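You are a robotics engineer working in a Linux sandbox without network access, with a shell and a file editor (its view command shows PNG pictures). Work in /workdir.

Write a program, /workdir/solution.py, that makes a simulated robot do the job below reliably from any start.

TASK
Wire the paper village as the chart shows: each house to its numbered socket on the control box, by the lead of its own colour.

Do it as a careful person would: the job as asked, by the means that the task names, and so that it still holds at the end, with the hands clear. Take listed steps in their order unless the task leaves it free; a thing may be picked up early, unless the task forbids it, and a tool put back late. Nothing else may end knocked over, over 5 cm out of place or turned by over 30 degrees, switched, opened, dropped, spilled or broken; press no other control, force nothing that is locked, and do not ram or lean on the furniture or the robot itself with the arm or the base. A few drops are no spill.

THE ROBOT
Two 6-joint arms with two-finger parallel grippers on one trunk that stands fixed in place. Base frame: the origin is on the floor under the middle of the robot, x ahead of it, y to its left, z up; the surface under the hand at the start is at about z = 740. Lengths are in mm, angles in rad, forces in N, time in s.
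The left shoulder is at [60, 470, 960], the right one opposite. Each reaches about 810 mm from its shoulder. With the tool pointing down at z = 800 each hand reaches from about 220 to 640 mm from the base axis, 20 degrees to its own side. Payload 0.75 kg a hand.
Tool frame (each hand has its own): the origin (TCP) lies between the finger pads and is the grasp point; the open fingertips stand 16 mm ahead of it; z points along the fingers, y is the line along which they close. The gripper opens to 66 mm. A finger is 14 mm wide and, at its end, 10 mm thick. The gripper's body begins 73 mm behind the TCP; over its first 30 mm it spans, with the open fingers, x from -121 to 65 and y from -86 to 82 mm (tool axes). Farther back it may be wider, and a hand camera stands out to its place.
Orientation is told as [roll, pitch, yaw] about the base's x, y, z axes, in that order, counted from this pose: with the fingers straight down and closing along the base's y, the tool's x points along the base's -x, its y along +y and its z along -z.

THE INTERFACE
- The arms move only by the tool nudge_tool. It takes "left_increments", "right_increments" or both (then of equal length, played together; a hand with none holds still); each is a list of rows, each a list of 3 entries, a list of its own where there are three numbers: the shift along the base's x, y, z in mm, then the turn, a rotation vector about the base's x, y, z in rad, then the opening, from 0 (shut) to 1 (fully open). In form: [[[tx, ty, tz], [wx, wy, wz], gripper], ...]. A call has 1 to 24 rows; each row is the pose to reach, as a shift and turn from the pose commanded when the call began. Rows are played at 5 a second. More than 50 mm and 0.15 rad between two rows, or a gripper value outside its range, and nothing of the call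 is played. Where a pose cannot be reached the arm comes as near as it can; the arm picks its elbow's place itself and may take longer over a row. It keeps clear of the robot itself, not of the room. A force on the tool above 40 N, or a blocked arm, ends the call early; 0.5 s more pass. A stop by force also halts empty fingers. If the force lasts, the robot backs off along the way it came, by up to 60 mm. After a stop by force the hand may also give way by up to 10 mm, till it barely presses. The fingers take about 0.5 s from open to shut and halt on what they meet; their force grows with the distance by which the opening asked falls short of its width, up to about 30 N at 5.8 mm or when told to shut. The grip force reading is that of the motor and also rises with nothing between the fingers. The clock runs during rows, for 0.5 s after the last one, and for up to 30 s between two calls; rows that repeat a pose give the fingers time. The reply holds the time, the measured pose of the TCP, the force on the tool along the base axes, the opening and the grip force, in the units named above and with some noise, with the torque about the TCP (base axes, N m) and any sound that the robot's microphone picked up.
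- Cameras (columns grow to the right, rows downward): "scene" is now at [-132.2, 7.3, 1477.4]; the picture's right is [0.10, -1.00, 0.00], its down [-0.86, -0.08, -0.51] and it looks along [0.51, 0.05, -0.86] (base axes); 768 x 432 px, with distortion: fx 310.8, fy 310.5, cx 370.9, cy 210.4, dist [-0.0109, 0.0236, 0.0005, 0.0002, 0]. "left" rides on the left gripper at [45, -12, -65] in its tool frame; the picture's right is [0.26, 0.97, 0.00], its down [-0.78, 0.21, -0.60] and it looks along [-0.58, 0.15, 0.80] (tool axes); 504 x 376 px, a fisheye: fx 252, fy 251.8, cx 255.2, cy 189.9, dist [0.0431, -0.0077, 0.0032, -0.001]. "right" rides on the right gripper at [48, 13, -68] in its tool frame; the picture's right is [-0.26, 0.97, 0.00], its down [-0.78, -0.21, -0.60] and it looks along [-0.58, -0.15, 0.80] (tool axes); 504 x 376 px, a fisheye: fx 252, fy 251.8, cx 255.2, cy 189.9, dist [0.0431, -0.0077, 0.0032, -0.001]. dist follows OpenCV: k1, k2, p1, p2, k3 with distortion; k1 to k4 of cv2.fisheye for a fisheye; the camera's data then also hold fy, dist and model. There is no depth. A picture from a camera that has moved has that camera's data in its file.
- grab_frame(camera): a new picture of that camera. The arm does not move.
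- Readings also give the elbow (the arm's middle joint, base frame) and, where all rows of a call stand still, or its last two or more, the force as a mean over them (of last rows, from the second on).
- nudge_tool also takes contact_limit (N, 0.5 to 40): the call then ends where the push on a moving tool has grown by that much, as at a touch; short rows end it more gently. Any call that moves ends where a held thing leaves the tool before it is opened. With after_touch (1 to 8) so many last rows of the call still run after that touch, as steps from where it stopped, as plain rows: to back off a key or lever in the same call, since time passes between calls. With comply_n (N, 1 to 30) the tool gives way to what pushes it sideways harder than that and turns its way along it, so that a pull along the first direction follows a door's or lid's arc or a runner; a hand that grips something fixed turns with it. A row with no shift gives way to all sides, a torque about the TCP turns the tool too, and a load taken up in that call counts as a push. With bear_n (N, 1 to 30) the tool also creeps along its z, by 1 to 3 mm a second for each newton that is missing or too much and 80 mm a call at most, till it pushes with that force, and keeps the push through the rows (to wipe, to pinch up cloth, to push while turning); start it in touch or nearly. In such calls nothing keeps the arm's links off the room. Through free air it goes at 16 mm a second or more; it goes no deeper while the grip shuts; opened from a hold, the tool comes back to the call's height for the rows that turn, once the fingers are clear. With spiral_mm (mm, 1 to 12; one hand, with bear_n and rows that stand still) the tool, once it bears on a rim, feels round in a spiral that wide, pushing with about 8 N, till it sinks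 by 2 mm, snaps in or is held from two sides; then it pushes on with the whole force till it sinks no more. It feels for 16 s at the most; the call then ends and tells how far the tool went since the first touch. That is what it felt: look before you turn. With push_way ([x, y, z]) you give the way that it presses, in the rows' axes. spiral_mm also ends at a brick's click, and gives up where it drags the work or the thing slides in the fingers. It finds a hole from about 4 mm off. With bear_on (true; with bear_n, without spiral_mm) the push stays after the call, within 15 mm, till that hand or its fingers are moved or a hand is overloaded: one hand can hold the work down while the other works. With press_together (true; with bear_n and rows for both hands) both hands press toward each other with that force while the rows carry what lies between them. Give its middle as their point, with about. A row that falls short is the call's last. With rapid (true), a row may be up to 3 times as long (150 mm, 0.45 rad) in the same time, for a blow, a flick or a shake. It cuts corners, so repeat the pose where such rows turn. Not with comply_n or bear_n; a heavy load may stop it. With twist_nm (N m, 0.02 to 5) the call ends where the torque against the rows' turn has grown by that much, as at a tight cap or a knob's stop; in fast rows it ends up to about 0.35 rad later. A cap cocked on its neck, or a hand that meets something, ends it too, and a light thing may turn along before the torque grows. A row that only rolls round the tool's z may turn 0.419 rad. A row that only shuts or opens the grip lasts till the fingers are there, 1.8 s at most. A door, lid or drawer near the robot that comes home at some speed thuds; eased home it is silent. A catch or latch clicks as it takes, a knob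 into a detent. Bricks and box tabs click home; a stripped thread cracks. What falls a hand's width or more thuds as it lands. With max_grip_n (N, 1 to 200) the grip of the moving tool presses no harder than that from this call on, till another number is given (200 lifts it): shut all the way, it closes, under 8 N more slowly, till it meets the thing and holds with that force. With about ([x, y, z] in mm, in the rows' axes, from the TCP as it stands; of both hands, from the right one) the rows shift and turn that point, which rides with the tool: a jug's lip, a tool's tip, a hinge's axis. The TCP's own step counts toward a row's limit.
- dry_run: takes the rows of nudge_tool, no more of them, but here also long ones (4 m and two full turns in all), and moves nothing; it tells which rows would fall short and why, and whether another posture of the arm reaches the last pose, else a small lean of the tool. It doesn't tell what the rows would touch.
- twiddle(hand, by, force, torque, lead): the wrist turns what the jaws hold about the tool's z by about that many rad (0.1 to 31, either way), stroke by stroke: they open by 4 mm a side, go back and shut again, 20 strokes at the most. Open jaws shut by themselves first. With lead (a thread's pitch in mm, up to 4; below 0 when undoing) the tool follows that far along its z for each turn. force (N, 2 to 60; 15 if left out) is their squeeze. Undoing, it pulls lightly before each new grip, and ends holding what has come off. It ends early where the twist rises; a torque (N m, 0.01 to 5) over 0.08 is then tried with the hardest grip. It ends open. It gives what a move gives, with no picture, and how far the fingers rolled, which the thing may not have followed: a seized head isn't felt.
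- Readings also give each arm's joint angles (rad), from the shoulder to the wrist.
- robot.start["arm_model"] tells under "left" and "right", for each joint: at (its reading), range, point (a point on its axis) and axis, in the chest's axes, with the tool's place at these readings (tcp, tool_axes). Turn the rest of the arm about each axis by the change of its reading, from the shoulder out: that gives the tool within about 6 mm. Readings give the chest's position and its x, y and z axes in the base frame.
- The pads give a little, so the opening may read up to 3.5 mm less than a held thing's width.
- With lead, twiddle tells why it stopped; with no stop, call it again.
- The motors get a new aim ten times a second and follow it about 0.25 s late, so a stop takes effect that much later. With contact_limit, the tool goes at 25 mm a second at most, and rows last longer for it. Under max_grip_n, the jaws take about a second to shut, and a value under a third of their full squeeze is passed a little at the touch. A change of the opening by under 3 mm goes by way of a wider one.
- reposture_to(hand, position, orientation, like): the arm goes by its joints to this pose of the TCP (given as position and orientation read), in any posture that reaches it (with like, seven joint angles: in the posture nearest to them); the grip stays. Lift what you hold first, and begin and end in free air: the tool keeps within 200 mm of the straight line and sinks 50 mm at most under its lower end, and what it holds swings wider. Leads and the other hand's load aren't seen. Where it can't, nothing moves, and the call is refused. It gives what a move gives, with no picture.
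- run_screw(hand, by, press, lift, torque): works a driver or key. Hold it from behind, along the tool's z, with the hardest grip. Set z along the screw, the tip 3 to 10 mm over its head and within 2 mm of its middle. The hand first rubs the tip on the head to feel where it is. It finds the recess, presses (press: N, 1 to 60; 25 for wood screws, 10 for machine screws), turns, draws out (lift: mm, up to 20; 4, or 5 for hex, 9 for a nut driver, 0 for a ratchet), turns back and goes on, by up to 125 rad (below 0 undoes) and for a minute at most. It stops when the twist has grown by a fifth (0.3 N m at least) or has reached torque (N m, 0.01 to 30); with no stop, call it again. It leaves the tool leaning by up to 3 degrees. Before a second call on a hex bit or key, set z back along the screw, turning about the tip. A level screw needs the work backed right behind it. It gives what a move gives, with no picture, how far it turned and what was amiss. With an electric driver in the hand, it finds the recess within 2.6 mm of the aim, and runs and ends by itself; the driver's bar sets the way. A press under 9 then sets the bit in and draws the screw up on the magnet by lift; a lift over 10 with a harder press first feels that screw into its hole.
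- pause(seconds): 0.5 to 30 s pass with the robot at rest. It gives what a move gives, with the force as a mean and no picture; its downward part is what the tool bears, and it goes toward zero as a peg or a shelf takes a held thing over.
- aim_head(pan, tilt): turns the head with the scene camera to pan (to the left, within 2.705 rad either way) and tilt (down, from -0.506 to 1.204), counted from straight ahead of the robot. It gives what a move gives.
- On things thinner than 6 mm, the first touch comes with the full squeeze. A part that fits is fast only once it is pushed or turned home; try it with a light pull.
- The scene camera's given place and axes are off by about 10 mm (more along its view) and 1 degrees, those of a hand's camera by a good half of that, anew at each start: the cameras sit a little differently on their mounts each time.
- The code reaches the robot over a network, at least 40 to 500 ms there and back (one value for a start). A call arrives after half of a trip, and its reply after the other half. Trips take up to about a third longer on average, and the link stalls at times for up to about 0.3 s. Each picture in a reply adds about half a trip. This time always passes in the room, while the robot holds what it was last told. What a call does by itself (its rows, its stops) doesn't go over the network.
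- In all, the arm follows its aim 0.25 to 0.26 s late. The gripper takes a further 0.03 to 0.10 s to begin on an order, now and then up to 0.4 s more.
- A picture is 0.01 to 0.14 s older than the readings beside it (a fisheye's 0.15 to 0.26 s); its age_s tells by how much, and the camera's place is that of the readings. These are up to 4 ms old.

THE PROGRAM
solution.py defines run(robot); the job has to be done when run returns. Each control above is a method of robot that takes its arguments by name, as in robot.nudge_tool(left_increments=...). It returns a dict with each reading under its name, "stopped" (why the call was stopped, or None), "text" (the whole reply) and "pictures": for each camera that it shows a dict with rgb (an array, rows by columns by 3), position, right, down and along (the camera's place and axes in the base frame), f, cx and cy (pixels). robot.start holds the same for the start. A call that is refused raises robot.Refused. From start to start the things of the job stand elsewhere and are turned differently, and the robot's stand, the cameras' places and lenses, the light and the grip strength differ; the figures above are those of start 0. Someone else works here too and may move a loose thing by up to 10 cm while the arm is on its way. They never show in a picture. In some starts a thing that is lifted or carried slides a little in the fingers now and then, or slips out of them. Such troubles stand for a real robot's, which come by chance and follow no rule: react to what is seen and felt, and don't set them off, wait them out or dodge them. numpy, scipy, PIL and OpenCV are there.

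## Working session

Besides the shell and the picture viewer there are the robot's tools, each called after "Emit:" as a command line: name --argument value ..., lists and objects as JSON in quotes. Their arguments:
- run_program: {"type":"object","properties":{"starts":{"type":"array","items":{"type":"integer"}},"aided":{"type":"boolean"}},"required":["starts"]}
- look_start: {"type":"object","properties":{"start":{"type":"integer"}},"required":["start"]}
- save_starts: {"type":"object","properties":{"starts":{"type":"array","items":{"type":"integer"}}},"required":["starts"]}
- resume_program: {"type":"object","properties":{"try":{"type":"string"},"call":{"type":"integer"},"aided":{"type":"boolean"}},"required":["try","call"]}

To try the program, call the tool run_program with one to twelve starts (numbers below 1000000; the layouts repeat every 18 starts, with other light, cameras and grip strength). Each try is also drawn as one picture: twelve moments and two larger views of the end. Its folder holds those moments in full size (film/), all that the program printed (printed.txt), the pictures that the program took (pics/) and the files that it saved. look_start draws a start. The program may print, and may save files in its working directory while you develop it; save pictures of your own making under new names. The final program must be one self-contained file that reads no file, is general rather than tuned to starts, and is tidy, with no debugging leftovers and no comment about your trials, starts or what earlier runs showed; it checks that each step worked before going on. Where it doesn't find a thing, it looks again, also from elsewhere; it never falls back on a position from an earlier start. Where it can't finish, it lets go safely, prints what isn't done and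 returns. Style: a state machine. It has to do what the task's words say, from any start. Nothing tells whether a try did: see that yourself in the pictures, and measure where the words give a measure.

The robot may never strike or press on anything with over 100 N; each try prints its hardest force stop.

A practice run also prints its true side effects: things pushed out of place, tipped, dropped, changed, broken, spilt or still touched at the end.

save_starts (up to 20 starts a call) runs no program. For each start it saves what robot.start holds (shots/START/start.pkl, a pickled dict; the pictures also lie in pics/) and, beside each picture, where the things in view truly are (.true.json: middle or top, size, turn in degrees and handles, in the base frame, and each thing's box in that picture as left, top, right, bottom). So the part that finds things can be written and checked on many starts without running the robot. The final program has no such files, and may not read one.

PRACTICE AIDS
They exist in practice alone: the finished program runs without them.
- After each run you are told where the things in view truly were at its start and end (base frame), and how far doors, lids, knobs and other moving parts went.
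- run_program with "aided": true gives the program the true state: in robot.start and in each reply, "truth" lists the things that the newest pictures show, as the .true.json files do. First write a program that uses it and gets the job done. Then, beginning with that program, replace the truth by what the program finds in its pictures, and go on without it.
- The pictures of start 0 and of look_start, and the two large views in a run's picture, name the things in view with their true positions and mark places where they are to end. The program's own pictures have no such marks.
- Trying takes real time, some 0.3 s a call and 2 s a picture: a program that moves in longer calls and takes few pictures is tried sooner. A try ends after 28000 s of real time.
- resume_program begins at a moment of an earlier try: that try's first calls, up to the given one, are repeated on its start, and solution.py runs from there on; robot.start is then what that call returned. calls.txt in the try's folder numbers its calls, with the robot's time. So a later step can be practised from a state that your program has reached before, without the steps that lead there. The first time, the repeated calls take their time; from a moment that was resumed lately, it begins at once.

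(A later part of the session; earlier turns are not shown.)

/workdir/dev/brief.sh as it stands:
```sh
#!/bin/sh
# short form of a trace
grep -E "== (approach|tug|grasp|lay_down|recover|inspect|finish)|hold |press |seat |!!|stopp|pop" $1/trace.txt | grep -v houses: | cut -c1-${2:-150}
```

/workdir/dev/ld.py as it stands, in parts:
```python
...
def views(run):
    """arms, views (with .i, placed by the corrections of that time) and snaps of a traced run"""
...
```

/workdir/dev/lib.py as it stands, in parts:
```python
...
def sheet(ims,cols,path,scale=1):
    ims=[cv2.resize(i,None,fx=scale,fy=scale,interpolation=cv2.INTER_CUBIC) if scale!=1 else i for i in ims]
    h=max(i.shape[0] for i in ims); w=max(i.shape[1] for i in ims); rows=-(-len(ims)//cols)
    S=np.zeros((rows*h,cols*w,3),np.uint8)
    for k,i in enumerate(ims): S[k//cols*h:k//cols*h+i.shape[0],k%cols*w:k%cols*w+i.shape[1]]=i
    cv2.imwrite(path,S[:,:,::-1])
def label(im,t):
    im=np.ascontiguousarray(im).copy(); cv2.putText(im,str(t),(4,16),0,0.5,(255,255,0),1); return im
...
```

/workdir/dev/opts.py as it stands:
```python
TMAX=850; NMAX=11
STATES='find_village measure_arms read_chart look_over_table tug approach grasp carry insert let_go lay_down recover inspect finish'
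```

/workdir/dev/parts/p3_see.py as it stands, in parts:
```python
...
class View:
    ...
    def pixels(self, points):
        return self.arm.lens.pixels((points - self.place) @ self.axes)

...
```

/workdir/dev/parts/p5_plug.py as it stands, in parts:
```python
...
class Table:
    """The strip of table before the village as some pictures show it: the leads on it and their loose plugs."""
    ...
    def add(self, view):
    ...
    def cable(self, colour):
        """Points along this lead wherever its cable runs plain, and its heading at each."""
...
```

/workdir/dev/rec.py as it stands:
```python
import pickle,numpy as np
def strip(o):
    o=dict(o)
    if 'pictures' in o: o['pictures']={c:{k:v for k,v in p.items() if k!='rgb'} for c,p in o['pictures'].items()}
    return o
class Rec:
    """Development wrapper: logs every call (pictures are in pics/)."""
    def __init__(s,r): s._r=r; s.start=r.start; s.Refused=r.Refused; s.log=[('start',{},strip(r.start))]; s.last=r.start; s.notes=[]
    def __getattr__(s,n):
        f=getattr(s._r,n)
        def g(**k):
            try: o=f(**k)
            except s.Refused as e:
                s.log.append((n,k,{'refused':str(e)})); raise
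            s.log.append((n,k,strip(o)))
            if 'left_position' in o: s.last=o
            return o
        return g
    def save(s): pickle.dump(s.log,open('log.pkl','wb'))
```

```bash
cd /workdir; cat dev/parts/p8*.py; cat dev/trace.py
```

```text
# ---------------------------------------------------------------- the job

MOST_ROUNDS = 45
MOST_HINDRANCES = 15
ROW_LIMIT = 24
FREE = np.zeros(3)
PUSH_PROFILE = np.array([0.3, 0.5, 0.7, 0.9, 1.0, 1.0, 1.0, 0.7, 0.4, 0.1])
LOOKOUTS = ((-130, 220, 1030, -15, -11, 0), (-60, 260, 980, 10, -15, 0), (-130, 260, 1000, 15, -32, 0),
            (-100, 140, 940, 0, -8, 0))


def degrees_pose(x, y, z, yaw, lean, roll):
    return np.r_[x, y, z, np.radians([yaw, lean, roll])]


class Hindered(Exception):
    """A motion was stopped, or there is no way for it."""


class Wiring:
    """The state machine. Each state is a method that returns the next state, or None at the end."""

    def __init__(self, robot):
        self.robot = robot
        self.arms = [Arm(side, robot.start) for side in SIDES]
        self.views = []
        self.village = None
        self.wanted = {}
        self.seated = set()
        self.heard = set()
        self.inspected = False
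        self.counts = Counter()
        self.bad_places = {colour: np.zeros((0, 3)) for colour in COLOURS}
        self.table = self.step = self.hold = None

    def run(self):
        state = self.find_village
        while state:
            try:
                state = state()
            except (Hindered, self.robot.Refused) as trouble:
                print("hindered:", trouble)
                self.counts["hindrances"] += 1
                state = self.recover if self.counts["hindrances"] < MOST_HINDRANCES + 5 else self.report

    # ------------------------------------------------------------ moving and looking

    @property
    def room(self):
        return Room(self.village, self.seated)

    def send(self, rows):
        reply = self.robot.nudge_tool(**{arm.side + "_increments": rows[arm] for arm in rows})
        self.heard.update(re.findall(r"snap|pop", " ".join(re.findall(r"heard:.*", reply["text"]))))
        for arm in self.arms:
            arm.read(reply)
        if reply["stopped"]:
            for arm in rows:
                arm.note_stop()
            raise Hindered(reply["stopped"])

    def move(self, corners, pace=35, bearing=FREE):
        """Move these arms together, each through its corners, by at most pace mm a row."""
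        if not corners:
            return
        paths = {arm: route([arm.origin(), *map(arm.unwound, poses)], pace) for arm, poses in corners.items()}
        rows = np.arange(max(map(len, paths.values())) + 1)
        for part in np.array_split(rows, -(-len(rows) // ROW_LIMIT)):
            self.send({arm: arm.rows(path[np.minimum(part, len(path) - 1)], bearing, 0.0)
                       for arm, path in paths.items()})

    def travel(self, goals, pace=35):
        ways = {arm: self.room.way(arm, goal) for arm, goal in goals.items()
                if np.abs((arm.pose() - arm.unwound(goal)) * [1, 1, 1, 100, 100, 100]).max() > 8}
        if any(way is None for way in ways.values()):
            raise Hindered("no free way")
        self.move(ways, pace)

    def settle(self, arm, pose, tolerance):
        for _ in range(3):
            if np.abs(arm.pose() - pose)[:3].max() < tolerance:
                break
            self.move({arm: [pose]}, 15)

    def set_fingers(self, arm, opening):
        arm.opening = opening
        self.send({arm: [[[0, 0, 0], [0, 0, 0], opening / FULL_OPENING]] * 2})

    def look(self, arm):
        return View(arm, self.robot.grab_frame(camera=arm.side)["pictures"][arm.side])

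    def look_and_adjust(self, arm):
        view = self.look(arm)
        view.holes = match_holes(view, self.village, 12)
        view.note_holes()
        if view.holes:
            self.village = adjust(self.arms, self.village)
            view.update()
        return view

    def look_closely(self, arm, colours):
        view = self.look_and_adjust(arm)
        table = Table(self.village, self.seated, colours)
        table.add(view)
        return table

    def beside(self, x, y, z, yaw, lean, roll):
        """For both arms, poses mirrored about the middle of the row of houses; x and y count from there."""
        poses = {}
        for arm in self.arms:
            for further in range(0, 200, 15):
                place = [x, HOLE_Y[[0, -1]].mean() + arm.sign * (y + further), z - TABLE_Z]
                poses[arm] = degrees_pose(*from_village(self.village, np.array(place)),
                                          arm.sign * yaw, lean, arm.sign * roll)
                if arm.reaches(poses[arm]):
                    break
        return poses

    def make_room(self, arm, places):
        """Park the other arm clear of the places where this one is going to work."""
        for other, perch in self.beside(*LOOKOUTS[0]).items():
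            if other is not arm:
                perch[1] = other.sign * max(other.sign * perch[1], *(other.sign * place[1] + 260 for place in places))
                self.travel({other: perch})

    def holding(self):
        return isinstance(self.step, Pick) and self.step.arm.opening == 0 and self.step.arm.width > 8

    def setback(self, what, place=None):
        print(f"{self.step.colour} lead: {what}")
        self.counts[self.step.colour] += 1
        if place is not None:
            self.bad_places[self.step.colour] = np.vstack([self.bad_places[self.step.colour], place])

    # ------------------------------------------------------------ states: getting to know the scene

    def find_village(self):
        again = self.counts["surveys"]
        self.counts["surveys"] += 1
        if again > 2:
            return self.finish
        for arm in self.arms:
            arm.forget_corrections()
        self.views = [View(arm, self.robot.start["pictures"][arm.side]) for arm in self.arms]
        for x, y, z, lean in ((400, 0, 990, 55), (360, 0, 900, 40), (330, -70, 920, 35), (330, 70, 920, 35)):
            self.move({arm: [degrees_pose(x, y + arm.sign * (130 + 30 * again) - 30, z, 0, lean - 8 * again, 0)]
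                       for arm in self.arms})
            for arm in self.arms:
                view = self.look(arm)
                view.holes = match_row_of_holes(view)
                self.views.append(view)
            if z < 950 and all(any(view.holes for view in self.views if view.arm is arm) for arm in self.arms):
                break
        best = max(self.views, key=lambda view: len(view.holes))
        if not best.holes:
            return self.find_village
        places = best.on_plane(np.array(list(best.holes.values())), (TABLE_Z + HOLE_Z) * UP, UP)
        guess = np.r_[(places - HOLES[list(best.holes)]).mean(0), 0.0]
        self.village = calibrate(self.arms, self.views, guess)
        return self.measure_arms

    def measure_arms(self):
        for place in ((-110, 260, 850, -25, 22, 8), (-110, 190, 830, 40, 25, -15), (-110, 250, 815, 70, 12, -20),
                      (-130, 270, 900, 0, 5, 10)):
            self.travel(self.beside(*place))
            self.views += [self.look(arm) for arm in self.arms]
        self.village = calibrate(self.arms, self.views, self.village)
        for arm in self.arms:
            if len(arm.sightings) < 10:
                return self.find_village
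            arm.white = white_of([view for view in self.views if view.arm is arm], self.village)
        return self.read_chart

    def read_chart(self):
        for place in (None, (-90, 130, 1010, 0, 60, 0), (-60, 240, 1040, -15, 50, 0), (-130, 170, 960, 15, 55, 0)):
            if place:
                self.travel(self.beside(*place))
                self.views += [self.look_and_adjust(arm) for arm in self.arms]
            houses = house_colours(self.views, self.village)
            readings = Counter(tuple(row) for row in (chart_colours(view, self.village) for view in self.views) if row)
            if houses and readings:
                sockets = readings.most_common(1)[0][0]
                self.wanted = dict(zip(HOUSES + SOCKETS, houses + list(sockets)))
                print("houses:", *houses, "- sockets 1 to 5:", *sockets)
                self.views = []
                return self.look_over_table
        return self.find_village

    # ------------------------------------------------------------ states: what to do next

    def holes_of(self, colour, seated):
        return [hole for hole in self.wanted if self.wanted[hole] == colour and (hole in self.seated) == seated]

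    def look_over_table(self):
        self.step = None
        self.counts["rounds"] += 1
        if "pop" in self.heard or len(self.seated) == len(HOLES):
            return self.inspect
        if self.counts["rounds"] > MOST_ROUNDS:
            return self.finish
        loose = Counter(colour for hole, colour in self.wanted.items() if hole not in self.seated)
        begun = {colour for colour in loose if loose[colour] == 1}
        self.table = Table(self.village, self.seated, begun if begun and not self.counts["searches"] else loose)
        for number, place in enumerate(LOOKOUTS):
            self.travel(self.beside(*place))
            for arm in self.arms:
                self.table.add(self.look(arm))
            found = {colour: self.table.plugs(colour)[:loose[colour]] for colour in self.table.colours}
            sure = [sum(plug.likeness > 0.56 for plug in plugs) == loose[colour] for colour, plugs in found.items()]
            if all(sure) or (any(sure) and number > 0):
                break
        if any(not found[colour] for colour in begun) and not self.inspected:
            return self.inspect
        self.step = self.choose_step(found)
        if self.step:
            self.inspected = False
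            return self.approach if isinstance(self.step, Pick) else self.tug
        self.counts["searches"] += 1
        return self.inspect if self.counts["searches"] < 4 else self.finish

    def choose_step(self, found):
        """Free the plugs that can't be picked up, then take the leads in turn from the village outward."""
        steps = []
        for colour, plugs in found.items():
            picks = [pick for plug in plugs for pick in self.picks_of(plug, plugs)]
            stuck = [plug.centre for plug in plugs if not any(pick.plug is plug for pick in picks)]
            anchors = from_village(self.village, HOLES[self.holes_of(colour, True)])
            unseen = 2 - len(anchors) - len(plugs)
            rank = 4 * self.counts[colour] + 15 * unseen - 60 * len(anchors)
            if not plugs and self.inspected:
                stuck, rank = self.table.far_end(colour, anchors), rank + 100
            if stuck:
                tugs = [Tug(self.room, arm, self.table, colour, np.array(stuck), anchors, self.bad_places[colour])
                        for arm in self.arms]
                steps += [(rank - 25 + min(tug.cost, 200) / 10, tug) for tug in tugs if np.isfinite(tug.cost)]
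            steps += [(rank + min(self.village[0] - plug.centre[0] for plug in plugs) / 6 + pick.cost / 3, pick)
                      for pick in picks]
        return min(steps, key=lambda entry: entry[0])[1] if steps else None

    def picks_of(self, plug, plugs):
        """The possible picks of this plug; their cost includes the ways of the whole lead and the crowding."""
        tries = (np.linalg.norm(self.bad_places[plug.colour] - plug.centre, axis=1) < 25).sum()
        holes = self.holes_of(plug.colour, False)
        places = dict(zip(holes, from_village(self.village, HOLES[holes])))
        picks = []
        for arm, hole in product(self.arms, holes if tries < 2 else []):
            pick = Pick(self.room, arm, plug, hole, 1.5)
            pick.cost += np.linalg.norm(plug.centre - places[hole]) / 15
            pick.cost += 2.5 * max(0, 7 - room_for_fingers(self.table, plug.colour, plug.centre, plug.yaw))
            for other, other_hole in product(set(plugs) - {plug}, set(holes) - {hole}):
                pick.cost += np.linalg.norm(other.centre - places[other_hole]) / 15
                pick.cost += max(0, np.linalg.norm(other.centre - places[hole]) - LEAD_LENGTH) / 5
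            if np.isfinite(pick.cost):
                picks.append(pick)
        return picks

    # ------------------------------------------------------------ states: one plug

    def touch_down(self):
        """From above the step's place, set the fingertips on the table and shut them."""
        step, arm = self.step, self.step.arm
        self.move({arm: [step.pose(25), step.pose(11)]}, 15)
        self.settle(arm, step.pose(11), 3.0)
        self.move({arm: [step.pose(-2.5)]}, 6, -UP)
        self.set_fingers(arm, 0)

    def tug(self):
        step, arm = self.step, self.step.arm
        self.make_room(arm, [step.point, step.target])
        arm.opening = PICK_OPENING
        self.travel({arm: step.pose(HOVER)})
        points, _ = self.look_closely(arm, []).cable(step.colour)
        misses = np.r_[np.linalg.norm(points - step.point, axis=1), np.inf]
        self.bad_places[step.colour] = np.vstack([self.bad_places[step.colour], step.point])
        if misses.min() > 15 or not can_pick(self.room, arm, points[misses.argmin()], step.yaw, step.stance):
            self.setback("the cable isn't where it can be gripped")
            return self.look_over_table
        step.point = points[misses.argmin()]
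        self.touch_down()
        self.move({arm: step.path()}, 20)
        self.set_fingers(arm, PICK_OPENING)
        self.counts[step.colour] += 0.5
        return self.look_over_table

    def approach(self):
        arm, colour, hole = self.step.arm, self.step.colour, self.step.hole
        self.make_room(arm, [self.step.plug.centre, from_village(self.village, HOLES[hole])])
        arm.opening = PICK_OPENING
        for _ in range(3):
            expected = self.step.plug
            self.travel({arm: self.step.pose(HOVER)})
            plugs = self.look_closely(arm, [colour]).plugs(colour)
            plug = min(plugs, key=lambda plug: expected.off_sight(plug.centre), default=None)
            if plug is None or np.linalg.norm(plug.centre - expected.centre) > 130:
                break
            plug.meet(expected)
            self.step = Pick(self.room, arm, plug, hole)
            if np.isinf(self.step.cost):
                break
            if np.linalg.norm(plug.centre - expected.centre) < 20 and abs(wrap(plug.yaw - expected.yaw)) < 0.3:
                return self.grasp
        self.setback("no plug where it can be picked up", expected.centre)
        return self.look_over_table

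    def grasp(self):
        step, arm = self.step, self.step.arm
        self.touch_down()
        if not 8 < arm.width < 14.5:
            self.setback("plug not gripped", step.plug.centre)
            self.set_fingers(arm, PICK_OPENING)
            self.move({arm: [step.pose(HOVER)]}, 15)
            return self.look_over_table
        self.move({arm: [step.pose(HOVER)]}, 15)
        self.hold = Hold(self.look(arm), step.colour, step.stance[0])
        return self.carry if self.can_seat() else self.lay_down

    def seating_roll(self):
        return roll_for(self.room, self.step.arm, self.step.hole, self.hold.centre, self.hold.lean)

    def can_seat(self):
        return self.holding() and self.hold.is_sound() and self.seating_roll() is not None

    def at_hole(self, gap, aside=0.0, above=0.0):
        return plug_pose(self.village, self.step.hole, self.hold.centre, self.hold.lean, self.seating_roll(),
                         [-gap, aside, above])

    def gap(self):
        """By how many mm the held plug is short of its seat."""
        return (self.at_hole(0) - self.step.arm.pose())[:3] @ heading(self.village[3])

    def press(self, gaps, forces, aside, above):
        """Bring the held plug to these gaps, a row for each, bearing toward the hole with these forces."""
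        arm, seat = self.step.arm, self.at_hole(0, aside, above)
        path = np.array([shifted(seat, -gap * heading(self.village[3])) for gap in gaps])
        self.send({arm: arm.rows(path, heading(self.village[3]), forces)})

    def carry(self):
        self.travel({self.step.arm: self.at_hole(PIN + 24, above=20)}, 25)
        return self.insert

    def insert(self):
        step, arm = self.step, self.step.arm
        for aside, above in ((0, 0), (0, 0), (1.5, 1), (-1.5, 1), (0, -1.5), (0, 2.5)):
            self.move({arm: [self.at_hole(PIN + 16, above=-3)]}, 12)
            self.hold = Hold(self.look_and_adjust(arm), step.colour, self.hold.lean)
            if not self.can_seat():
                break
            for gap in (PIN + 9, PIN + 3):
                self.move({arm: [self.at_hole(gap, aside, above)]}, 8)
            self.press([11, 9.5, 8, 6.5, 6.5, 6.5], [0, 0, 1.5, 3, 3, 3], aside, above)
            self.heard.discard("snap")
            for force, inside in ((12, PIN - 0.5), (20, PIN - 3.5)):
                if self.gap() < inside:
                    self.press([5, 3, 1, 0, 0, 0, 0, 0, 0, 0], force * PUSH_PROFILE, aside, above)
                    if "snap" in self.heard:
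                        return self.let_go
            if self.gap() < 0.5:
                return self.let_go
            self.move({arm: [self.at_hole(PIN + 22)]}, 8)
        self.setback("plug didn't go in")
        return self.lay_down

    def let_go(self):
        step, arm = self.step, self.step.arm
        self.set_fingers(arm, 20)
        self.move({arm: [shifted(arm.pose(), -35 * arm.frame()[1][:, 2])]}, 12)
        if not is_seated(self.look(arm), self.village, step.hole, step.colour):
            self.setback("plug not seen in its seat")
            return self.inspect
        self.seated.add(step.hole)
        return self.look_over_table

    def lay_down(self):
        """Lay the held plug on a free place from which it is easy to pick up for its hole."""
        step, arm, room = self.step, self.step.arm, self.room
        if not self.holding():
            self.setback("plug lost")
            self.set_fingers(arm, PICK_OPENING)
            return self.look_over_table
        spots = grid(self.village[0] - np.arange(70, TABLE_DEPTH - 55, 12), self.village[1] + np.arange(-440, 340, 25), [LYING_Z],
                     np.radians([-70, -35, 0, 35, 70]))
        centres, yaws = spots[:, :3], spots[:, 3]
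        costs = np.linalg.norm(centres - step.plug.centre, axis=1) / 50 + np.abs(wrap(yaws - step.plug.yaw))
        costs += 1.5 * np.maximum(14 - room_for_fingers(self.table, step.colour, centres, yaws), 0)
        costs += 4 * (np.linalg.norm(centres[:, None] - self.bad_places[step.colour], axis=2) < 40).sum(1)
        for anchor in from_village(self.village, HOLES[self.holes_of(step.colour, True)]):
            costs += np.maximum(np.linalg.norm(centres - anchor, axis=1) - 400, 0)
        usual, stance = np.radians([25, 0]), np.array([np.clip(self.hold.lean, 0.1, 0.7), 0.0])
        takers = [can_pick(room, other, centres, yaws + turned, usual, 5.0) for other in self.arms
                  if usual_roll(room, other, step.hole, usual[0]) is not None for turned in (-0.25, 0.25)]
        costs += 100 * ~np.reshape(takers, (-1, 2, len(costs))).all(1).any(0)
        costs += 1000 * ~can_pick(room, arm, centres, yaws, stance)
        centre, yaw = centres[costs.argmin()], yaws[costs.argmin()]
        self.bad_places[step.colour] = np.vstack([self.bad_places[step.colour], step.plug.centre])
        self.travel({arm: pick_pose(centre - 20 * heading(yaw), yaw, stance, HOVER)}, 25)
        self.move({arm: [pick_pose(centre, yaw, stance, 2)]}, 10, -UP)
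        self.set_fingers(arm, PICK_OPENING)
        self.move({arm: [pick_pose(centre, yaw, stance, HOVER)]}, 15)
        return self.look_over_table

    # ------------------------------------------------------------ states: troubles and the end

    def recover(self):
        """After a stop: back off, lay down what is held, and see what still holds."""
        step = self.step
        if step:
            self.counts[step.colour] += 1
            if self.holding() and self.counts["hindrances"] % 3:
                pose = step.arm.pose()
                self.move({step.arm: [shifted(pose, 10 * UP - 25 * heading(pose[3]))]}, 8)
                self.hold = Hold(self.look(step.arm), step.colour, step.stance[0])
                return self.lay_down
            self.set_fingers(step.arm, PICK_OPENING)
        self.move({arm: [shifted(arm.pose(), -35 * arm.frame()[1][:, 2])] for arm in self.arms
                   if arm.pose()[2] < TABLE_Z + 200}, 12)
        if self.counts["hindrances"] > MOST_HINDRANCES:
            return self.finish
        return self.inspect if self.wanted else self.find_village

    def inspect(self):
        """See anew which plugs are seated."""
        self.step = None
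        self.heard.clear()
        self.inspected = True
        seated = set()
        for place in ((-30, 290, 930, 0, 0, 0), (-30, 130, 930, 0, 0, 0), (-90, 220, 890, 0, 15, 0)):
            self.travel(self.beside(*place))
            for arm in self.arms:
                view = self.look(arm)
                seated |= {hole for hole, colour in self.wanted.items() if is_seated(view, self.village, hole, colour)}
            if len(seated) == len(HOLES):
                break
        self.seated = seated
        return self.finish if len(seated) == len(HOLES) else self.look_over_table

    def finish(self):
        self.step = None
        if self.wanted:
            self.travel(self.beside(*LOOKOUTS[0]))
        return self.report

    def report(self):
        if not self.wanted:
            print("not done: couldn't make out the village and its chart; nothing is wired")
        elif len(self.seated) == len(HOLES):
            print("done: every house is wired to its socket")
        for hole in sorted(set(self.wanted) - self.seated):
            place = "its house" if hole in HOUSES else f"socket {SOCKETS.index(hole) + 1}"
            print(f"not done: the {self.wanted[hole]} lead isn't plugged into {place}")
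        return None


def run(robot):
    Wiring(robot).run()

# ---- development trace (not part of the final program)
import sys,time,pickle,traceback; sys.path.insert(0,'/workdir/dev')
from rec import Rec
np.set_printoptions(suppress=True,precision=1,linewidth=200)
exec(open('/workdir/dev/opts.py').read())
class Enough(Exception): pass
def run(robot):
    r=Rec(robot); job=Wiring(r); f=open('trace.txt','w'); snaps=[]
    D=np.array([1,1,1,57.3,57.3,57.3])
    def T(*a): print('%d t%.0f'%(len(r.log)-1,r.last['time']),*a,file=f,flush=True)
    g=globals(); oprint=print
    def truth(c):
        tr=r.log[-1][2].get('truth',[]); return ' '.join('(%d,%d,%d|%d)'%(*t['centre'],t.get('tilt')) for t in tr if t['name']==c+' plug')
    def state(n):
        o=getattr(job,n)
        def w():
            s=job.step
            if r.last['time']>TMAX or (n=='look_over_table' and len(job.seated)>=NMAX): raise Enough()
            d=''
            if isinstance(s,Pick) and n in('approach','grasp'): d='%s %s hole %d %s yaw %.0f L%.2f stance %s cost %.1f'%(s.arm.side,s.colour,s.hole,s.plug.centre,np.degrees(s.plug.yaw),s.plug.likeness,np.degrees(s.stance),s.cost)
            if n=='tug': d='%s %s %s yaw %.0f -> %s stance %s cost %.1f'%(s.arm.side,s.colour,s.point[:2],np.degrees(s.yaw),s.target[:2],np.degrees(s.stance),s.cost)
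            T('==',n,d,'cpu %.0f'%time.process_time())
            snaps.append((len(r.log)-1,n,None if job.village is None else job.village.copy(),[a.errors.copy() for a in job.arms],[a.white for a in job.arms],set(job.seated)))
            if n=='read_chart': T(job.village*[1,1,1,57.3],[(len(a.sightings),a.errors*np.r_[[57.3]*6,1,1,1,[57.3]*3]) for a in job.arms])
            if n in('approach','tug'): T('   plugs',' '.join('%s(%d,%d,%d|%d %.2f)'%(p.colour[0],*p.centre[:2],p.centre[2]-746,np.degrees(p.yaw),p.likeness) for c in COLOURS for p in job.table.plugs(c)))
            return o()
        setattr(job,n,w)
    for n in [n for n in STATES.split() if hasattr(job,n)]: state(n)
    osend=job.send
    def send(rows):
        try: osend(rows)
        finally:
          o=r.last
          for a,p in rows.items():
            e=a.pose()-a.aim; e[3:]=wrap(e[3:])
            T('  ',a.side[0],len(p),a.aim*D,'e',e*D,'F',np.array(o.get(a.side+'_mean force',o[a.side+'_wrist_force'])),'w',a.width,*[l for l in o['text'].split('\n') if not l.startswith(('left_','right_','chest','head ','time','left j','right j','stops so'))])
    job.send=send
    op=job.press
    def press(gaps,forces,*a): op(gaps,forces,*a); T('   press',max(forces),'gap %.1f'%job.gap(),a)
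    job.press=press
    oh=Hold.__init__
    def hi(s,v,c,l): oh(s,v,c,l); T('   hold',s.offsets*[1,1,1,57.3],'lean %.0f L%.2f'%(np.degrees(s.lean),s.likeness),'holes',list(map(int,v.holes)),truth(c))
    Hold.__init__=hi
    os_=seat_of
    def so(v,vil,h,c):
        x=os_(v,vil,h,c)
        if job.step: T('   seat',h,c,'L%.2f gap %.1f'%x,truth(c))
        elif x[0]>.2: T('   ins',h,c,'L%.2f gap %.1f'%x)
        return x
    g['seat_of']=so
    def pr(*a,**k):
        if 'file' in k: return oprint(*a,**k)
        if a[0]!='houses:' or ' '.join(a[1:6]+a[7:])!='red yellow blue green pink yellow green pink red blue': oprint(len(r.log)-1,*a)
        T('!!',*a)
    g['print']=pr
    try: job.run()
    except Enough: print('cut',sorted(job.seated))
    except Exception: print(traceback.format_exc()[-900:])
    finally: r.save(); pickle.dump(snaps,open('snaps.pkl','wb')); print('rounds',job.counts['rounds'],'t',r.last['time'],'cpu %.0f'%time.process_time())
```

```bash
cd /workdir/runs; ../dev/brief.sh 018_start23 170 | awk 'NR>=1' | tail -n 75; grep -n -B3 -A3 "Refused\|farther" 018_start23/trace.txt | cut -c1-220
```

```text
139 t276 == tug right red [ 375. -158.] yaw 92 -> [ 309.5 -106.2] stance [5. 0.] cost 14.6 cpu 77
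150 t301 == tug right red [ 398.7 -191.5] yaw 340 -> [ 309.5 -138.8] stance [5. 0.] cost 11.4 cpu 84
163 t329 == approach right yellow hole 2 [ 383.5 -295.   746.5] yaw -65 L0.76 stance [30.  0.] cost 31.7 cpu 91
166 t340 == grasp right yellow hole 2 [ 383.8 -293.9  746.5] yaw -65 L0.87 stance [30.  0.] cost 0.4 cpu 92
172 t347    hold [ 2.6  0.2 -1.   1.5] lean 32 L0.70 holes [] (430,195,747|90) (387,-289,791|90)
175 t354    hold [0.8 0.6 0.  0.9] lean 32 L0.68 holes [1, 2, 5] (425,191,747|90) (482,32,767|91)
178 t358    press 3 gap 11.7 (0, 0)
181 t361    hold [0.6 0.6 0.2 0. ] lean 32 L0.69 holes [1, 2, 5] (425,192,747|90) (484,31,769|93)
184 t366    press 3 gap 7.7 (0, 0)
185 t369    press 12.0 gap 2.8 (0, 0)
188 t371    seat 2 yellow L0.78 gap -1.0 (426,192,747|90) (507,31,774|91)
191 t376 == approach left yellow hole 1 [430.8 185.5 746.5] yaw 73 L0.74 stance [25.  0.] cost 20.0 cpu 97
195 t385 == grasp left yellow hole 1 [431.6 182.9 746.5] yaw 75 L0.92 stance [25.  0.] cost 0.0 cpu 98
200 t392    hold [ 7.2 -0.6 -1.8  6.1] lean 31 L0.72 holes [] (427,193,791|91) (507,31,774|91)
203 t398    hold [ 7.1 -0.5 -1.4 -0.4] lean 31 L0.79 holes [1] (483,121,768|97) (507,31,774|91)
206 t404    press 3 gap 7.6 (0, 0)
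207 t406    press 12.0 gap 5.0 (0, 0)
208 t409    press 20.0 gap -1.2 (0, 0)
211 t412    seat 1 yellow L0.85 gap 0.5 (507,120,774|91) (507,31,774|91)
217 t419 == tug right red [ 351.7 -126.7] yaw 56 -> [308.9 -82.8] stance [5. 0.] cost 9.8 cpu 105
220 t430 !! red lead: the cable isn't where it can be gripped
223 t434 == approach left pink hole 4 [441.4 325.1 746.5] yaw 76 L0.58 stance [25.  0.] cost 51.0 cpu 110
226 t445 == grasp left pink hole 4 [441.3 323.7 746.5] yaw 77 L0.90 stance [25.  0.] cost 1.6 cpu 111
231 t451    hold [ 3.8 -0.6  1.2  7.7] lean 33 L0.73 holes [] (434,331,794|90) (273,-159,747|86)
234 t458    hold [ 1.5 -0.7  1.6 -3.3] lean 29 L0.73 holes [4] (483,-39,766|97) (276,-153,747|86)
237 t463    press 3 gap 11.1 (0, 0)
240 t466    hold [ 2.5 -0.5  1.  -1.7] lean 28 L0.72 holes [4] (484,-39,770|94) (278,-154,747|87)
243 t471    press 3 gap 7.8 (0, 0)
244 t473    press 12.0 gap 2.7 (0, 0)
247 t477    seat 4 pink L0.81 gap 1.5 (507,-39,774|91) (277,-153,747|87)
250 t482 == approach right pink hole 9 [ 276.5 -158.   746.5] yaw -119 L0.65 stance [20. -5.] cost 24.8 cpu 116
254 t492 == grasp right pink hole 9 [ 276.6 -156.4  746.5] yaw -120 L0.82 stance [20. -5.] cost 0.8 cpu 117
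259 t499    hold [ 3.9  0.  -1.3  0.6] lean 21 L0.69 holes [] (507,-39,774|91) (281,-154,793|87)
263 t507    hold [ 3.1  0.2 -0.8  0.6] lean 21 L0.71 holes [8, 9] (507,-39,774|91) (481,-417,770|88)
266 t512    press 3 gap 7.7 (0, 0)
267 t515    press 12.0 gap 0.1 (0, 0)
270 t518    seat 9 pink L0.82 gap 0.5 (507,-39,774|91) (508,-420,774|90)
276 t526 == tug right red [ 412.7 -118.1] yaw 36 -> [308.1 -63.8] stance [5. 0.] cost 12.2 cpu 124
279 t535 !! red lead: the cable isn't where it can be gripped
280 t535 !! hindered: row 1 steps farther than a row can; nothing moved
280 t535 == recover  cpu 125
281 t537 == inspect  cpu 125
296 t555 == tug right red [ 391.1 -136.6] yaw 51 -> [308.  -87.1] stance [5. 0.] cost 12.2 cpu 132
299 t564 !! red lead: the cable isn't where it can be gripped
305 t573 == tug right red [ 357.8 -177.1] yaw 265 -> [ 308.  -141.4] stance [5. 0.] cost 11.0 cpu 139
320 t604 == tug right red [ 307.9 -148.3] yaw 46 -> [ 308.  -120.9] stance [5. 0.] cost 9.6 cpu 145
323 t613 !! red lead: the cable isn't where it can be gripped
329 t622 == tug right red [ 302.  -154.7] yaw 43 -> [ 308.1 -129.4] stance [5. 0.] cost 11.7 cpu 152
332 t632 !! red lead: the cable isn't where it can be gripped
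338 t641 == tug right red [ 437.1 -144.7] yaw 115 -> [308.1 -89.4] stance [5. 0.] cost 11.0 cpu 160
353 t674 == approach right green hole 8 [ 365.5 -445.1  746.5] yaw -84 L0.64 stance [25.  0.] cost 29.0 cpu 165
356 t684 == grasp right green hole 8 [ 365.9 -442.7  746.5] yaw -83 L0.85 stance [25.  0.] cost 0.0 cpu 165
361 t690    hold [ 4.6  0.1 -0.4  1.7] lean 27 L0.69 holes [] (302,76,747|90) (375,-439,795|90)
364 t697    hold [ 6.7  0.1 -1.4 -1.1] lean 26 L0.63 holes [8] (303,67,747|90) (482,-309,768|92)
367 t701    press 3 gap 6.8 (0, 0)
368 t704    press 12.0 gap -0.8 (0, 0)
371 t706    seat 8 green L0.86 gap 0.0 (303,68,747|90) (508,-310,774|91)
374 t710 == approach right green hole 3 [304.7  64.2 746.5] yaw 96 L0.63 stance [25.  0.] cost 15.4 cpu 168
377 t720 == grasp right green hole 3 [305.3  62.  746.5] yaw 96 L0.83 stance [25.  0.] cost 0.0 cpu 168
382 t726    hold [ 5.4  0.2 -0.8  1.9] lean 27 L0.70 holes [] (302,66,786|89) (508,-310,774|91)
385 t733    hold [ 4.1  0.4 -0.9 -1.1] lean 26 L0.63 holes [3] (480,-4,769|92) (508,-310,774|91)
388 t738    press 3 gap 7.1 (0, 0)
389 t740    press 12.0 gap 0.5 (0, 0)
392 t743    seat 3 green L0.78 gap -0.5 (507,-5,773|93) (508,-310,774|91)
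404 t758 == approach right red hole 5 [ 345.3 -165.9  746.5] yaw 169 L0.64 stance [25.  0.] cost 47.9 cpu 175
408 t771 == grasp right red hole 5 [ 347.1 -166.3  746.5] yaw 167 L0.81 stance [25.  0.] cost 0.0 cpu 176
413 t778    hold [3.9 0.1 0.8 1.7] lean 27 L0.69 holes [] (471,-9,747|90) (347,-162,794|88)
417 t788    hold [ 6.5  0.1 -1.7 -0.6] lean 26 L0.58 holes [5] (485,-22,747|93) (481,-78,766|90)
420 t793    press 3 gap 6.0 (0, 0)
421 t796    press 12.0 gap -2.1 (0, 0)
424 t798    seat 5 red L0.74 gap -0.5 (488,-11,747|92) (508,-76,774|89)
436 t813 == inspect  cpu 185
457 t838 == inspect  cpu 192
475 t859 !! cut [1, 2, 3, 4, 5, 6, 7, 8, 9]
475 t859 !! rounds 28 t 858.9 cpu 198
323-279 t535 == look_over_table  cpu 125
324-280 t535    l 12 [ 393.2  119.4 1027.4  -15.   -11.     0. ] e [-1.  75.4  3.1 -0.  -0.4 -0.4] F [ 7.  -5.4  2.1] w 19.5
325-280 t535    r 12 [ 384.9 -320.6 1027.4   15.   -11.    -0. ] e [  18.1  196.5 -237.5   21.1   15.9    0.3] F [0.8 0.7 2. ] w 23.6
326:280 t535 !! hindered: row 1 steps farther than a row can; nothing moved
327-280 t535 == recover  cpu 125
328-281 t537    r 4 [ 400.7 -126.   824.8   36.1    4.9    0.3] e [ -3.   -3.9 -17.8  -0.1  -2.3  -0.5] F [ 0.3  0.2 -3.6] w 23.6
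329-281 t537 == inspect  cpu 125
```

```bash
cd /workdir/runs; sed -n 310,330p 018_start23/trace.txt | cut -c1-230; grep -h -B6 -A2 "farther" 018_start25/trace.txt 018_start29/trace.txt | cut -c1-200; cat ../dev/ld.py ../dev/lib.py; cat ../dev/rec.py; ls 018_start23 018_start23/film
```

```text
267 t515 == let_go  cpu 119
268 t516    r 2 [ 497.8 -427.9  772.2   -1.1   21.3   -5. ] e [ 1.8 -2.1 -0.  -0.   0.5 -0.1] F [-4.3  0.   3. ] w 19.7
269 t518    r 4 [ 486.7 -426.9  804.6   -1.1   21.8   -5.1] e [ 0.2 -1.2  1.5 -0.3 -0.1  0.2] F [ 5.8  0.3 -3. ] w 19.7
270 t518    seat 9 pink L0.82 gap 0.5 (507,-39,774|91) (508,-420,774|90)
270 t518 == look_over_table  cpu 119
271 t521    r 13 [ 384.9 -320.6 1027.5   15.   -11.    -0. ] e [ 6.2  2.1 -1.4 -0.4 -0.2  0. ] F [-5.6 -2.6 -2.1] w 19.7
274 t526    l 8 [463.9 158.  977.5  10.  -15.    0. ] e [-0.9  2.1  1.8  0.2  0.8 -0.2] F [-7.2  4.6 -2. ] w 19.5
274 t526    r 8 [ 454.2 -361.9  977.5  -10.   -15.    -0. ] e [ 0.  -1.1 -0.8  0.1  0.1 -0.5] F [-6.9 -1.7 -1.6] w 19.7
276 t526 == tug right red [ 412.7 -118.1] yaw 36 -> [308.1 -63.8] stance [5. 0.] cost 12.2 cpu 124
276 t526    plugs r(482,-266,0|-80 0.71) r(386,13,0|92 0.67) r(380,-108,0|69 0.45) r(377,-189,0|-110 0.46) g(364,-445,0|-83 0.64) g(303,77,0|95 0.63)
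277 t531    l 8 [ 393.2  196.2 1027.5  -15.   -11.     0. ] e [-0.5 -1.5  2.9 -0.  -0.4 -0.4] F [ 7.7 -5.1  2.4] w 19.5
278 t535    r 15 [ 410.3 -119.8  790.6   35.9    5.     0. ] e [-7.3 -4.2 -0.7  0.2 -0.1  0.3] F [0.8 0.7 2. ] w 23.6
279 t535 !! red lead: the cable isn't where it can be gripped
279 t535 == look_over_table  cpu 125
280 t535    l 12 [ 393.2  119.4 1027.4  -15.   -11.     0. ] e [-1.  75.4  3.1 -0.  -0.4 -0.4] F [ 7.  -5.4  2.1] w 19.5
280 t535    r 12 [ 384.9 -320.6 1027.4   15.   -11.    -0. ] e [  18.1  196.5 -237.5   21.1   15.9    0.3] F [0.8 0.7 2. ] w 23.6
280 t535 !! hindered: row 1 steps farther than a row can; nothing moved
280 t535 == recover  cpu 125
281 t537    r 4 [ 400.7 -126.   824.8   36.1    4.9    0.3] e [ -3.   -3.9 -17.8  -0.1  -2.3  -0.5] F [ 0.3  0.2 -3.6] w 23.6
281 t537 == inspect  cpu 125
282 t541    l 13 [494.4 187.5 927.4  -0.    0.    0. ] e [-5.   5.7  3.9 -0.8  0.7  0.2] F [-7.5  4.1 -0.8] w 19.5
348 t630    l 2 [352.9 -54.  743.1 -70.3   5.    0. ] e [6.2 0.  6.8 0.  0.7 0.5] F [-1.5  4.3  7.3] w 1.9
349 t633    l 15 [259.1 -18.1 765.6 -70.3   5.    0. ] e [15.3  3.7  5.2  1.6  0.2  0.5] F [ 7.  -1.5  1.9] w 1.4
350 t634    l 2 [259.1 -18.1 765.6 -70.3   5.    0. ] e [21.7  6.2  4.2  2.1  0.4  0.4] F [ 8.5 -3.5  1.5] w 23.2
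350 t634 == look_over_table  cpu 110
351 t634    l 17 [ 341.9  175.1 1030.4  -15.   -11.     0. ] e [ -61.  -186.9 -260.6  -53.2   16.4    0.4] F [ 8.5 -3.5  1.5] w 23.2
351 t634    r 17 [ 342.6 -264.9 1030.4   15.   -11.    -0. ] e [ -0.3 -50.7   4.9   0.1  -0.3   0.6] F [2.5 1.3 0.1] w 24.3
351 t634 !! hindered: row 1 steps farther than a row can; nothing moved
351 t634 == recover  cpu 110
352 t636    l 4 [279.4  -8.9 804.6 -68.2   5.4   0.4] e [ -0.    1.5 -13.7   0.2  -0.8   0.2] F [12.4 -7.6 -5.2] w 22.9
--
30 t63    r 2 [367.2  18.4 743.1  90.5   5.    0. ] e [ 0.8  0.5  2.   0.   0.2 -0.3] F [-5.2 -9.3  5.6] w 2.7
31 t67    r 16 [262.   76.7 765.6  90.5   5.    0. ] e [-0.5 -1.8 -1.1  0.2 -0.5 -0.1] F [-0.3  0.6  1.8] w 2.7
32 t68    r 2 [262.   76.7 765.6  90.5   5.    0. ] e [-1.3 -2.5 -4.   0.3 -0.4 -0.1] F [0.8 2.  1.5] w 23.5
32 t68 == look_over_table  cpu 20
33 t68    l 20 [ 341.5  175.  1030.1  -15.   -11.     0. ] e [ -1.5 165.    5.7   0.   -0.1  -1.5] F [ 2.4 -1.3  0.1] w 66.2
33 t68    r 20 [ 344.8 -265.  1030.1   15.   -11.    -0. ] e [ -84.1  339.2 -268.5   75.8   15.6   -0.1] F [0.8 2.  1.5] w 23.5
33 t68 !! hindered: row 1 steps farther than a row can; nothing moved
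33 t68 == recover  cpu 21
34 t71    r 4 [260.7  71.4 796.5  90.8   4.6  -0.1] e [ -7.4  -4.3 -20.4   0.7  -2.4   0.7] F [ 0.7  0.2 -2.7] w 23.5
import pickle,sys,glob,time
for f in sorted(glob.glob('/workdir/dev/parts/p*.py')): exec(compile(open(f).read(),f,'exec'))
from lib import sheet,label
np.set_printoptions(suppress=True,precision=1,linewidth=200)
def load(run):
    L=pickle.load(open(run+'/log.pkl','rb')); A={s:Arm(s,L[0][2]) for s in SIDES}; V=[]; T={}
    for i,(n,k,o) in enumerate(L):
        if 'left_position' in o:
            for s in SIDES: A[s].read(o)
        for c,p in o.get('pictures',{}).items():
            if c in SIDES: v=View(A[c],p); v.i=i; v.truth=o.get('truth',[]); V.append(v)
    return A,V
RUNS=[f'/workdir/runs/014_start{s}' for s in range(9)]+[f'/workdir/runs/015_start{s}' if s!=15 else '/workdir/runs/013_start15' for s in range(9,18)]
def views(run):
    """arms, views (with .i, placed by the corrections of that time) and snaps of a traced run"""
    run='/workdir/runs/'+run
    L=pickle.load(open(run+'/log.pkl','rb')); S=pickle.load(open(run+'/snaps.pkl','rb')); A={s:Arm(s,L[0][2]) for s in SIDES}
    F=dict(zip([i for i,l in enumerate(L) if l[0]=='grab_frame'],[f for f in sorted(glob.glob(run+'/pics/*.png')) if '/000_' not in f]))
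    def get(i,side=None):
        n,k,o=L[i]; side=side or k['camera']; p=dict(o['pictures'][side]); p['rgb']=cv2.imread(F[i] if i else run+'/pics/000_%s.png'%side)[:,:,::-1]
        sn=[s for s in S if s[0]>=i] or S[-1:]; sn=sn[0]
        for a,e,w in zip(A.values(),sn[3],sn[4]): a.errors,a.white=e,w
        v=View(A[side],p); v.i=i; v.truth=o.get('truth',[]); v.village=sn[2]; v.seated=sn[5]; return v
    return A,get,L,S
import numpy as np, pickle, time, os, sys, cv2
from scipy.spatial.transform import Rotation as Rot
R0=np.diag([-1.,1.,-1.])
def rpy(o): return Rot.from_euler('xyz',o).as_matrix()@R0
def rv(w): return Rot.from_rotvec(w).as_matrix()
def lv(R): return Rot.from_matrix(R).as_rotvec()
class B:
    def __init__(s,robot): s.r=robot; s.last=robot.start; s.log=[('start',{},robot.start)]; s.g={'left':1.,'right':1.}
    def pose(s,h): return np.array(s.last[h+'_position']), rpy(s.last[h+'_orientation'])
    def call(s,name,**k):
        t=time.time(); o=getattr(s.r,name)(**k); 
        if 'left_position' in o: s.last=o
        s.log.append((name,k,o))
        if o.get('stopped'): print(len(s.log)-1,name,'t',o.get('time'),'stop',o.get('stopped'))
        return o
    def pic(s,c): return s.call('grab_frame',camera=c)
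    def move(s,h,p,R,g=None,step=30,quiet=False,**k):
        if g is not None: s.g[h]=g
        p0,Ra=s.pose(h); d=np.array(p)-p0; w=Rot.from_matrix(R@Ra.T).as_rotvec()
        n=int(min(24,max(1,np.ceil(np.linalg.norm(d)/step),np.ceil(np.linalg.norm(w)/0.12))))
        rows=[[list(d*(i+1)/n),list(w*(i+1)/n),s.g[h]] for i in range(n)]
        o=s.call('nudge_tool',**{h+'_increments':rows},**k)
        p1,R1=s.pose(h)
        if not quiet: print(len(s.log)-1,h,np.round(p1,1),'err',np.round(p1-p,1),np.round(np.degrees(Rot.from_matrix(R1@R.T).as_rotvec()),1),'F',o[h+'_wrist_force'],'q',o[h+'_joint angles'])
        return o
    def save(s): pickle.dump(s.log,open('log.pkl','wb'))
class Cam:
    def __init__(s,p):
        s.p=np.array(p['position'],float); s.R=np.array([p['right'],p['down'],p['along']],float).T
        u,_,v=np.linalg.svd(s.R); s.R=u@v
        s.K=np.array([[p['f'],0,p['cx']],[0,p.get('fy',p['f']),p['cy']],[0,0,1.]]); s.d=np.array(p.get('dist',[0]*5),float); s.fish=p.get('model')=='fisheye'
        s.rgb=p.get('rgb')
    def proj(s,X):
        X=np.asarray(X,float); c=(X-s.p)@s.R
        return s.projc(c)
    def projc(s,c):
        if s.fish:
            r=np.hypot(c[...,0],c[...,1])+1e-12; t=np.arctan2(r,c[...,2]); k=s.d
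            td=t*(1+k[0]*t**2+k[1]*t**4+k[2]*t**6+k[3]*t**8); x=c[...,0]*td/r; y=c[...,1]*td/r
        else:
            a=c[...,0]/c[...,2]; b=c[...,1]/c[...,2]; r2=a*a+b*b; k1,k2,p1,p2,k3=s.d
            g=1+k1*r2+k2*r2**2+k3*r2**3; x=a*g+2*p1*a*b+p2*(r2+2*a*a); y=b*g+p1*(r2+2*b*b)+2*p2*a*b
        return np.stack([x*s.K[0,0]+s.K[0,2],y*s.K[1,1]+s.K[1,2]],-1)
    def rayc(s,uv):
        uv=np.asarray(uv,float); sh=uv.shape[:-1]; q=uv.reshape(-1,1,2)
        if s.fish:
            x=(q[:,0,0]-s.K[0,2])/s.K[0,0]; y=(q[:,0,1]-s.K[1,2])/s.K[1,1]; td=np.hypot(x,y)+1e-12; t=td.copy(); k=s.d
            for _ in range(8): t=td/(1+k[0]*t**2+k[1]*t**4+k[2]*t**6+k[3]*t**8)
            r=np.stack([x/td*np.sin(t),y/td*np.sin(t),np.cos(t)],-1)
        else:
            n=cv2.undistortPoints(q,s.K,s.d)[:,0]; r=np.c_[n,np.ones(len(n))]; r/=np.linalg.norm(r,axis=1)[:,None]
        return r.reshape(sh+(3,))
    def ray(s,uv): return s.rayc(uv)@s.R.T
    def onz(s,uv,z):
        r=s.ray(uv); return s.p+r*((z-s.p[2])/r[...,2])[...,None]
def pics(run):
    L=pickle.load(open(run+'/log.pkl','rb')); out=[]; last=L[0][2]
    for i,(n,k,o) in enumerate(L):
        if 'left_position' in o: last=o
        for c,p in o.get('pictures',{}).items(): out.append((i,c,p,last,o.get('truth')))
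    return out
def sheet(ims,cols,path,scale=1):
    ims=[cv2.resize(i,None,fx=scale,fy=scale,interpolation=cv2.INTER_CUBIC) if scale!=1 else i for i in ims]
    h=max(i.shape[0] for i in ims); w=max(i.shape[1] for i in ims); rows=-(-len(ims)//cols)
    S=np.zeros((rows*h,cols*w,3),np.uint8)
    for k,i in enumerate(ims): S[k//cols*h:k//cols*h+i.shape[0],k%cols*w:k%cols*w+i.shape[1]]=i
    cv2.imwrite(path,S[:,:,::-1])
def label(im,t):
    im=np.ascontiguousarray(im).copy(); cv2.putText(im,str(t),(4,16),0,0.5,(255,255,0),1); return im
def chain(model,q,chest=np.array([0,0,960.])):
    A=np.eye(3); t=np.zeros(3); pts=[]; ax=[]
    for j in range(7):
        a=np.array(model['axis'][j]); p=np.array(model['point'][j])
        if not a.any(): continue
        pts.append(A@p+t+chest); ax.append(A@a)
        Rj=rv(a/np.linalg.norm(a)*(q[j]-model['at'][j])); t=t+A@(p-Rj@p); A=A@Rj
    return np.array(pts),np.array(ax),A@np.array(model['tcp'])+t+chest,A@np.array(model['tool_axes']).T
import pickle,numpy as np
def strip(o):
    o=dict(o)
    if 'pictures' in o: o['pictures']={c:{k:v for k,v in p.items() if k!='rgb'} for c,p in o['pictures'].items()}
    return o
class Rec:
    """Development wrapper: logs every call (pictures are in pics/)."""
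    def __init__(s,r): s._r=r; s.start=r.start; s.Refused=r.Refused; s.log=[('start',{},strip(r.start))]; s.last=r.start; s.notes=[]
    def __getattr__(s,n):
        f=getattr(s._r,n)
        def g(**k):
            try: o=f(**k)
            except s.Refused as e:
                s.log.append((n,k,{'refused':str(e)})); raise
            s.log.append((n,k,strip(o)))
            if 'left_position' in o: s.last=o
            return o
        return g
    def save(s): pickle.dump(s.log,open('log.pkl','wb'))
018_start23:
calls.txt
film
film.png
log.pkl
pics
printed.txt
snaps.pkl
solution.py
trace.txt

018_start23/film:
00_0s.png
01_40s.png
02_65s.png
03_103s.png
04_143s.png
05_213s.png
06_270s.png
07_379s.png
08_473s.png
09_651s.png
10_763s.png
11_860s.png
```

```bash
cd /workdir/dev; cat > t22.py <<'E'
from ld import *
A,get,L,S=views('018_start23')
ims=[]
for i in (220,279,299,323,332,275):
    v=get(i); im=np.uint8(v.rgb).copy()
    t=Table(v.village,v.seated,[]); t.add(v); p,y=t.cable('red')
    for q in v.pixels(p): cv2.circle(im,tuple(map(int,q)),1,(0,255,255),-1)
    ims.append(label(im,i))
sheet(ims,3,'v/h.png')
E
python t22.py
```

```text
(no output)
```

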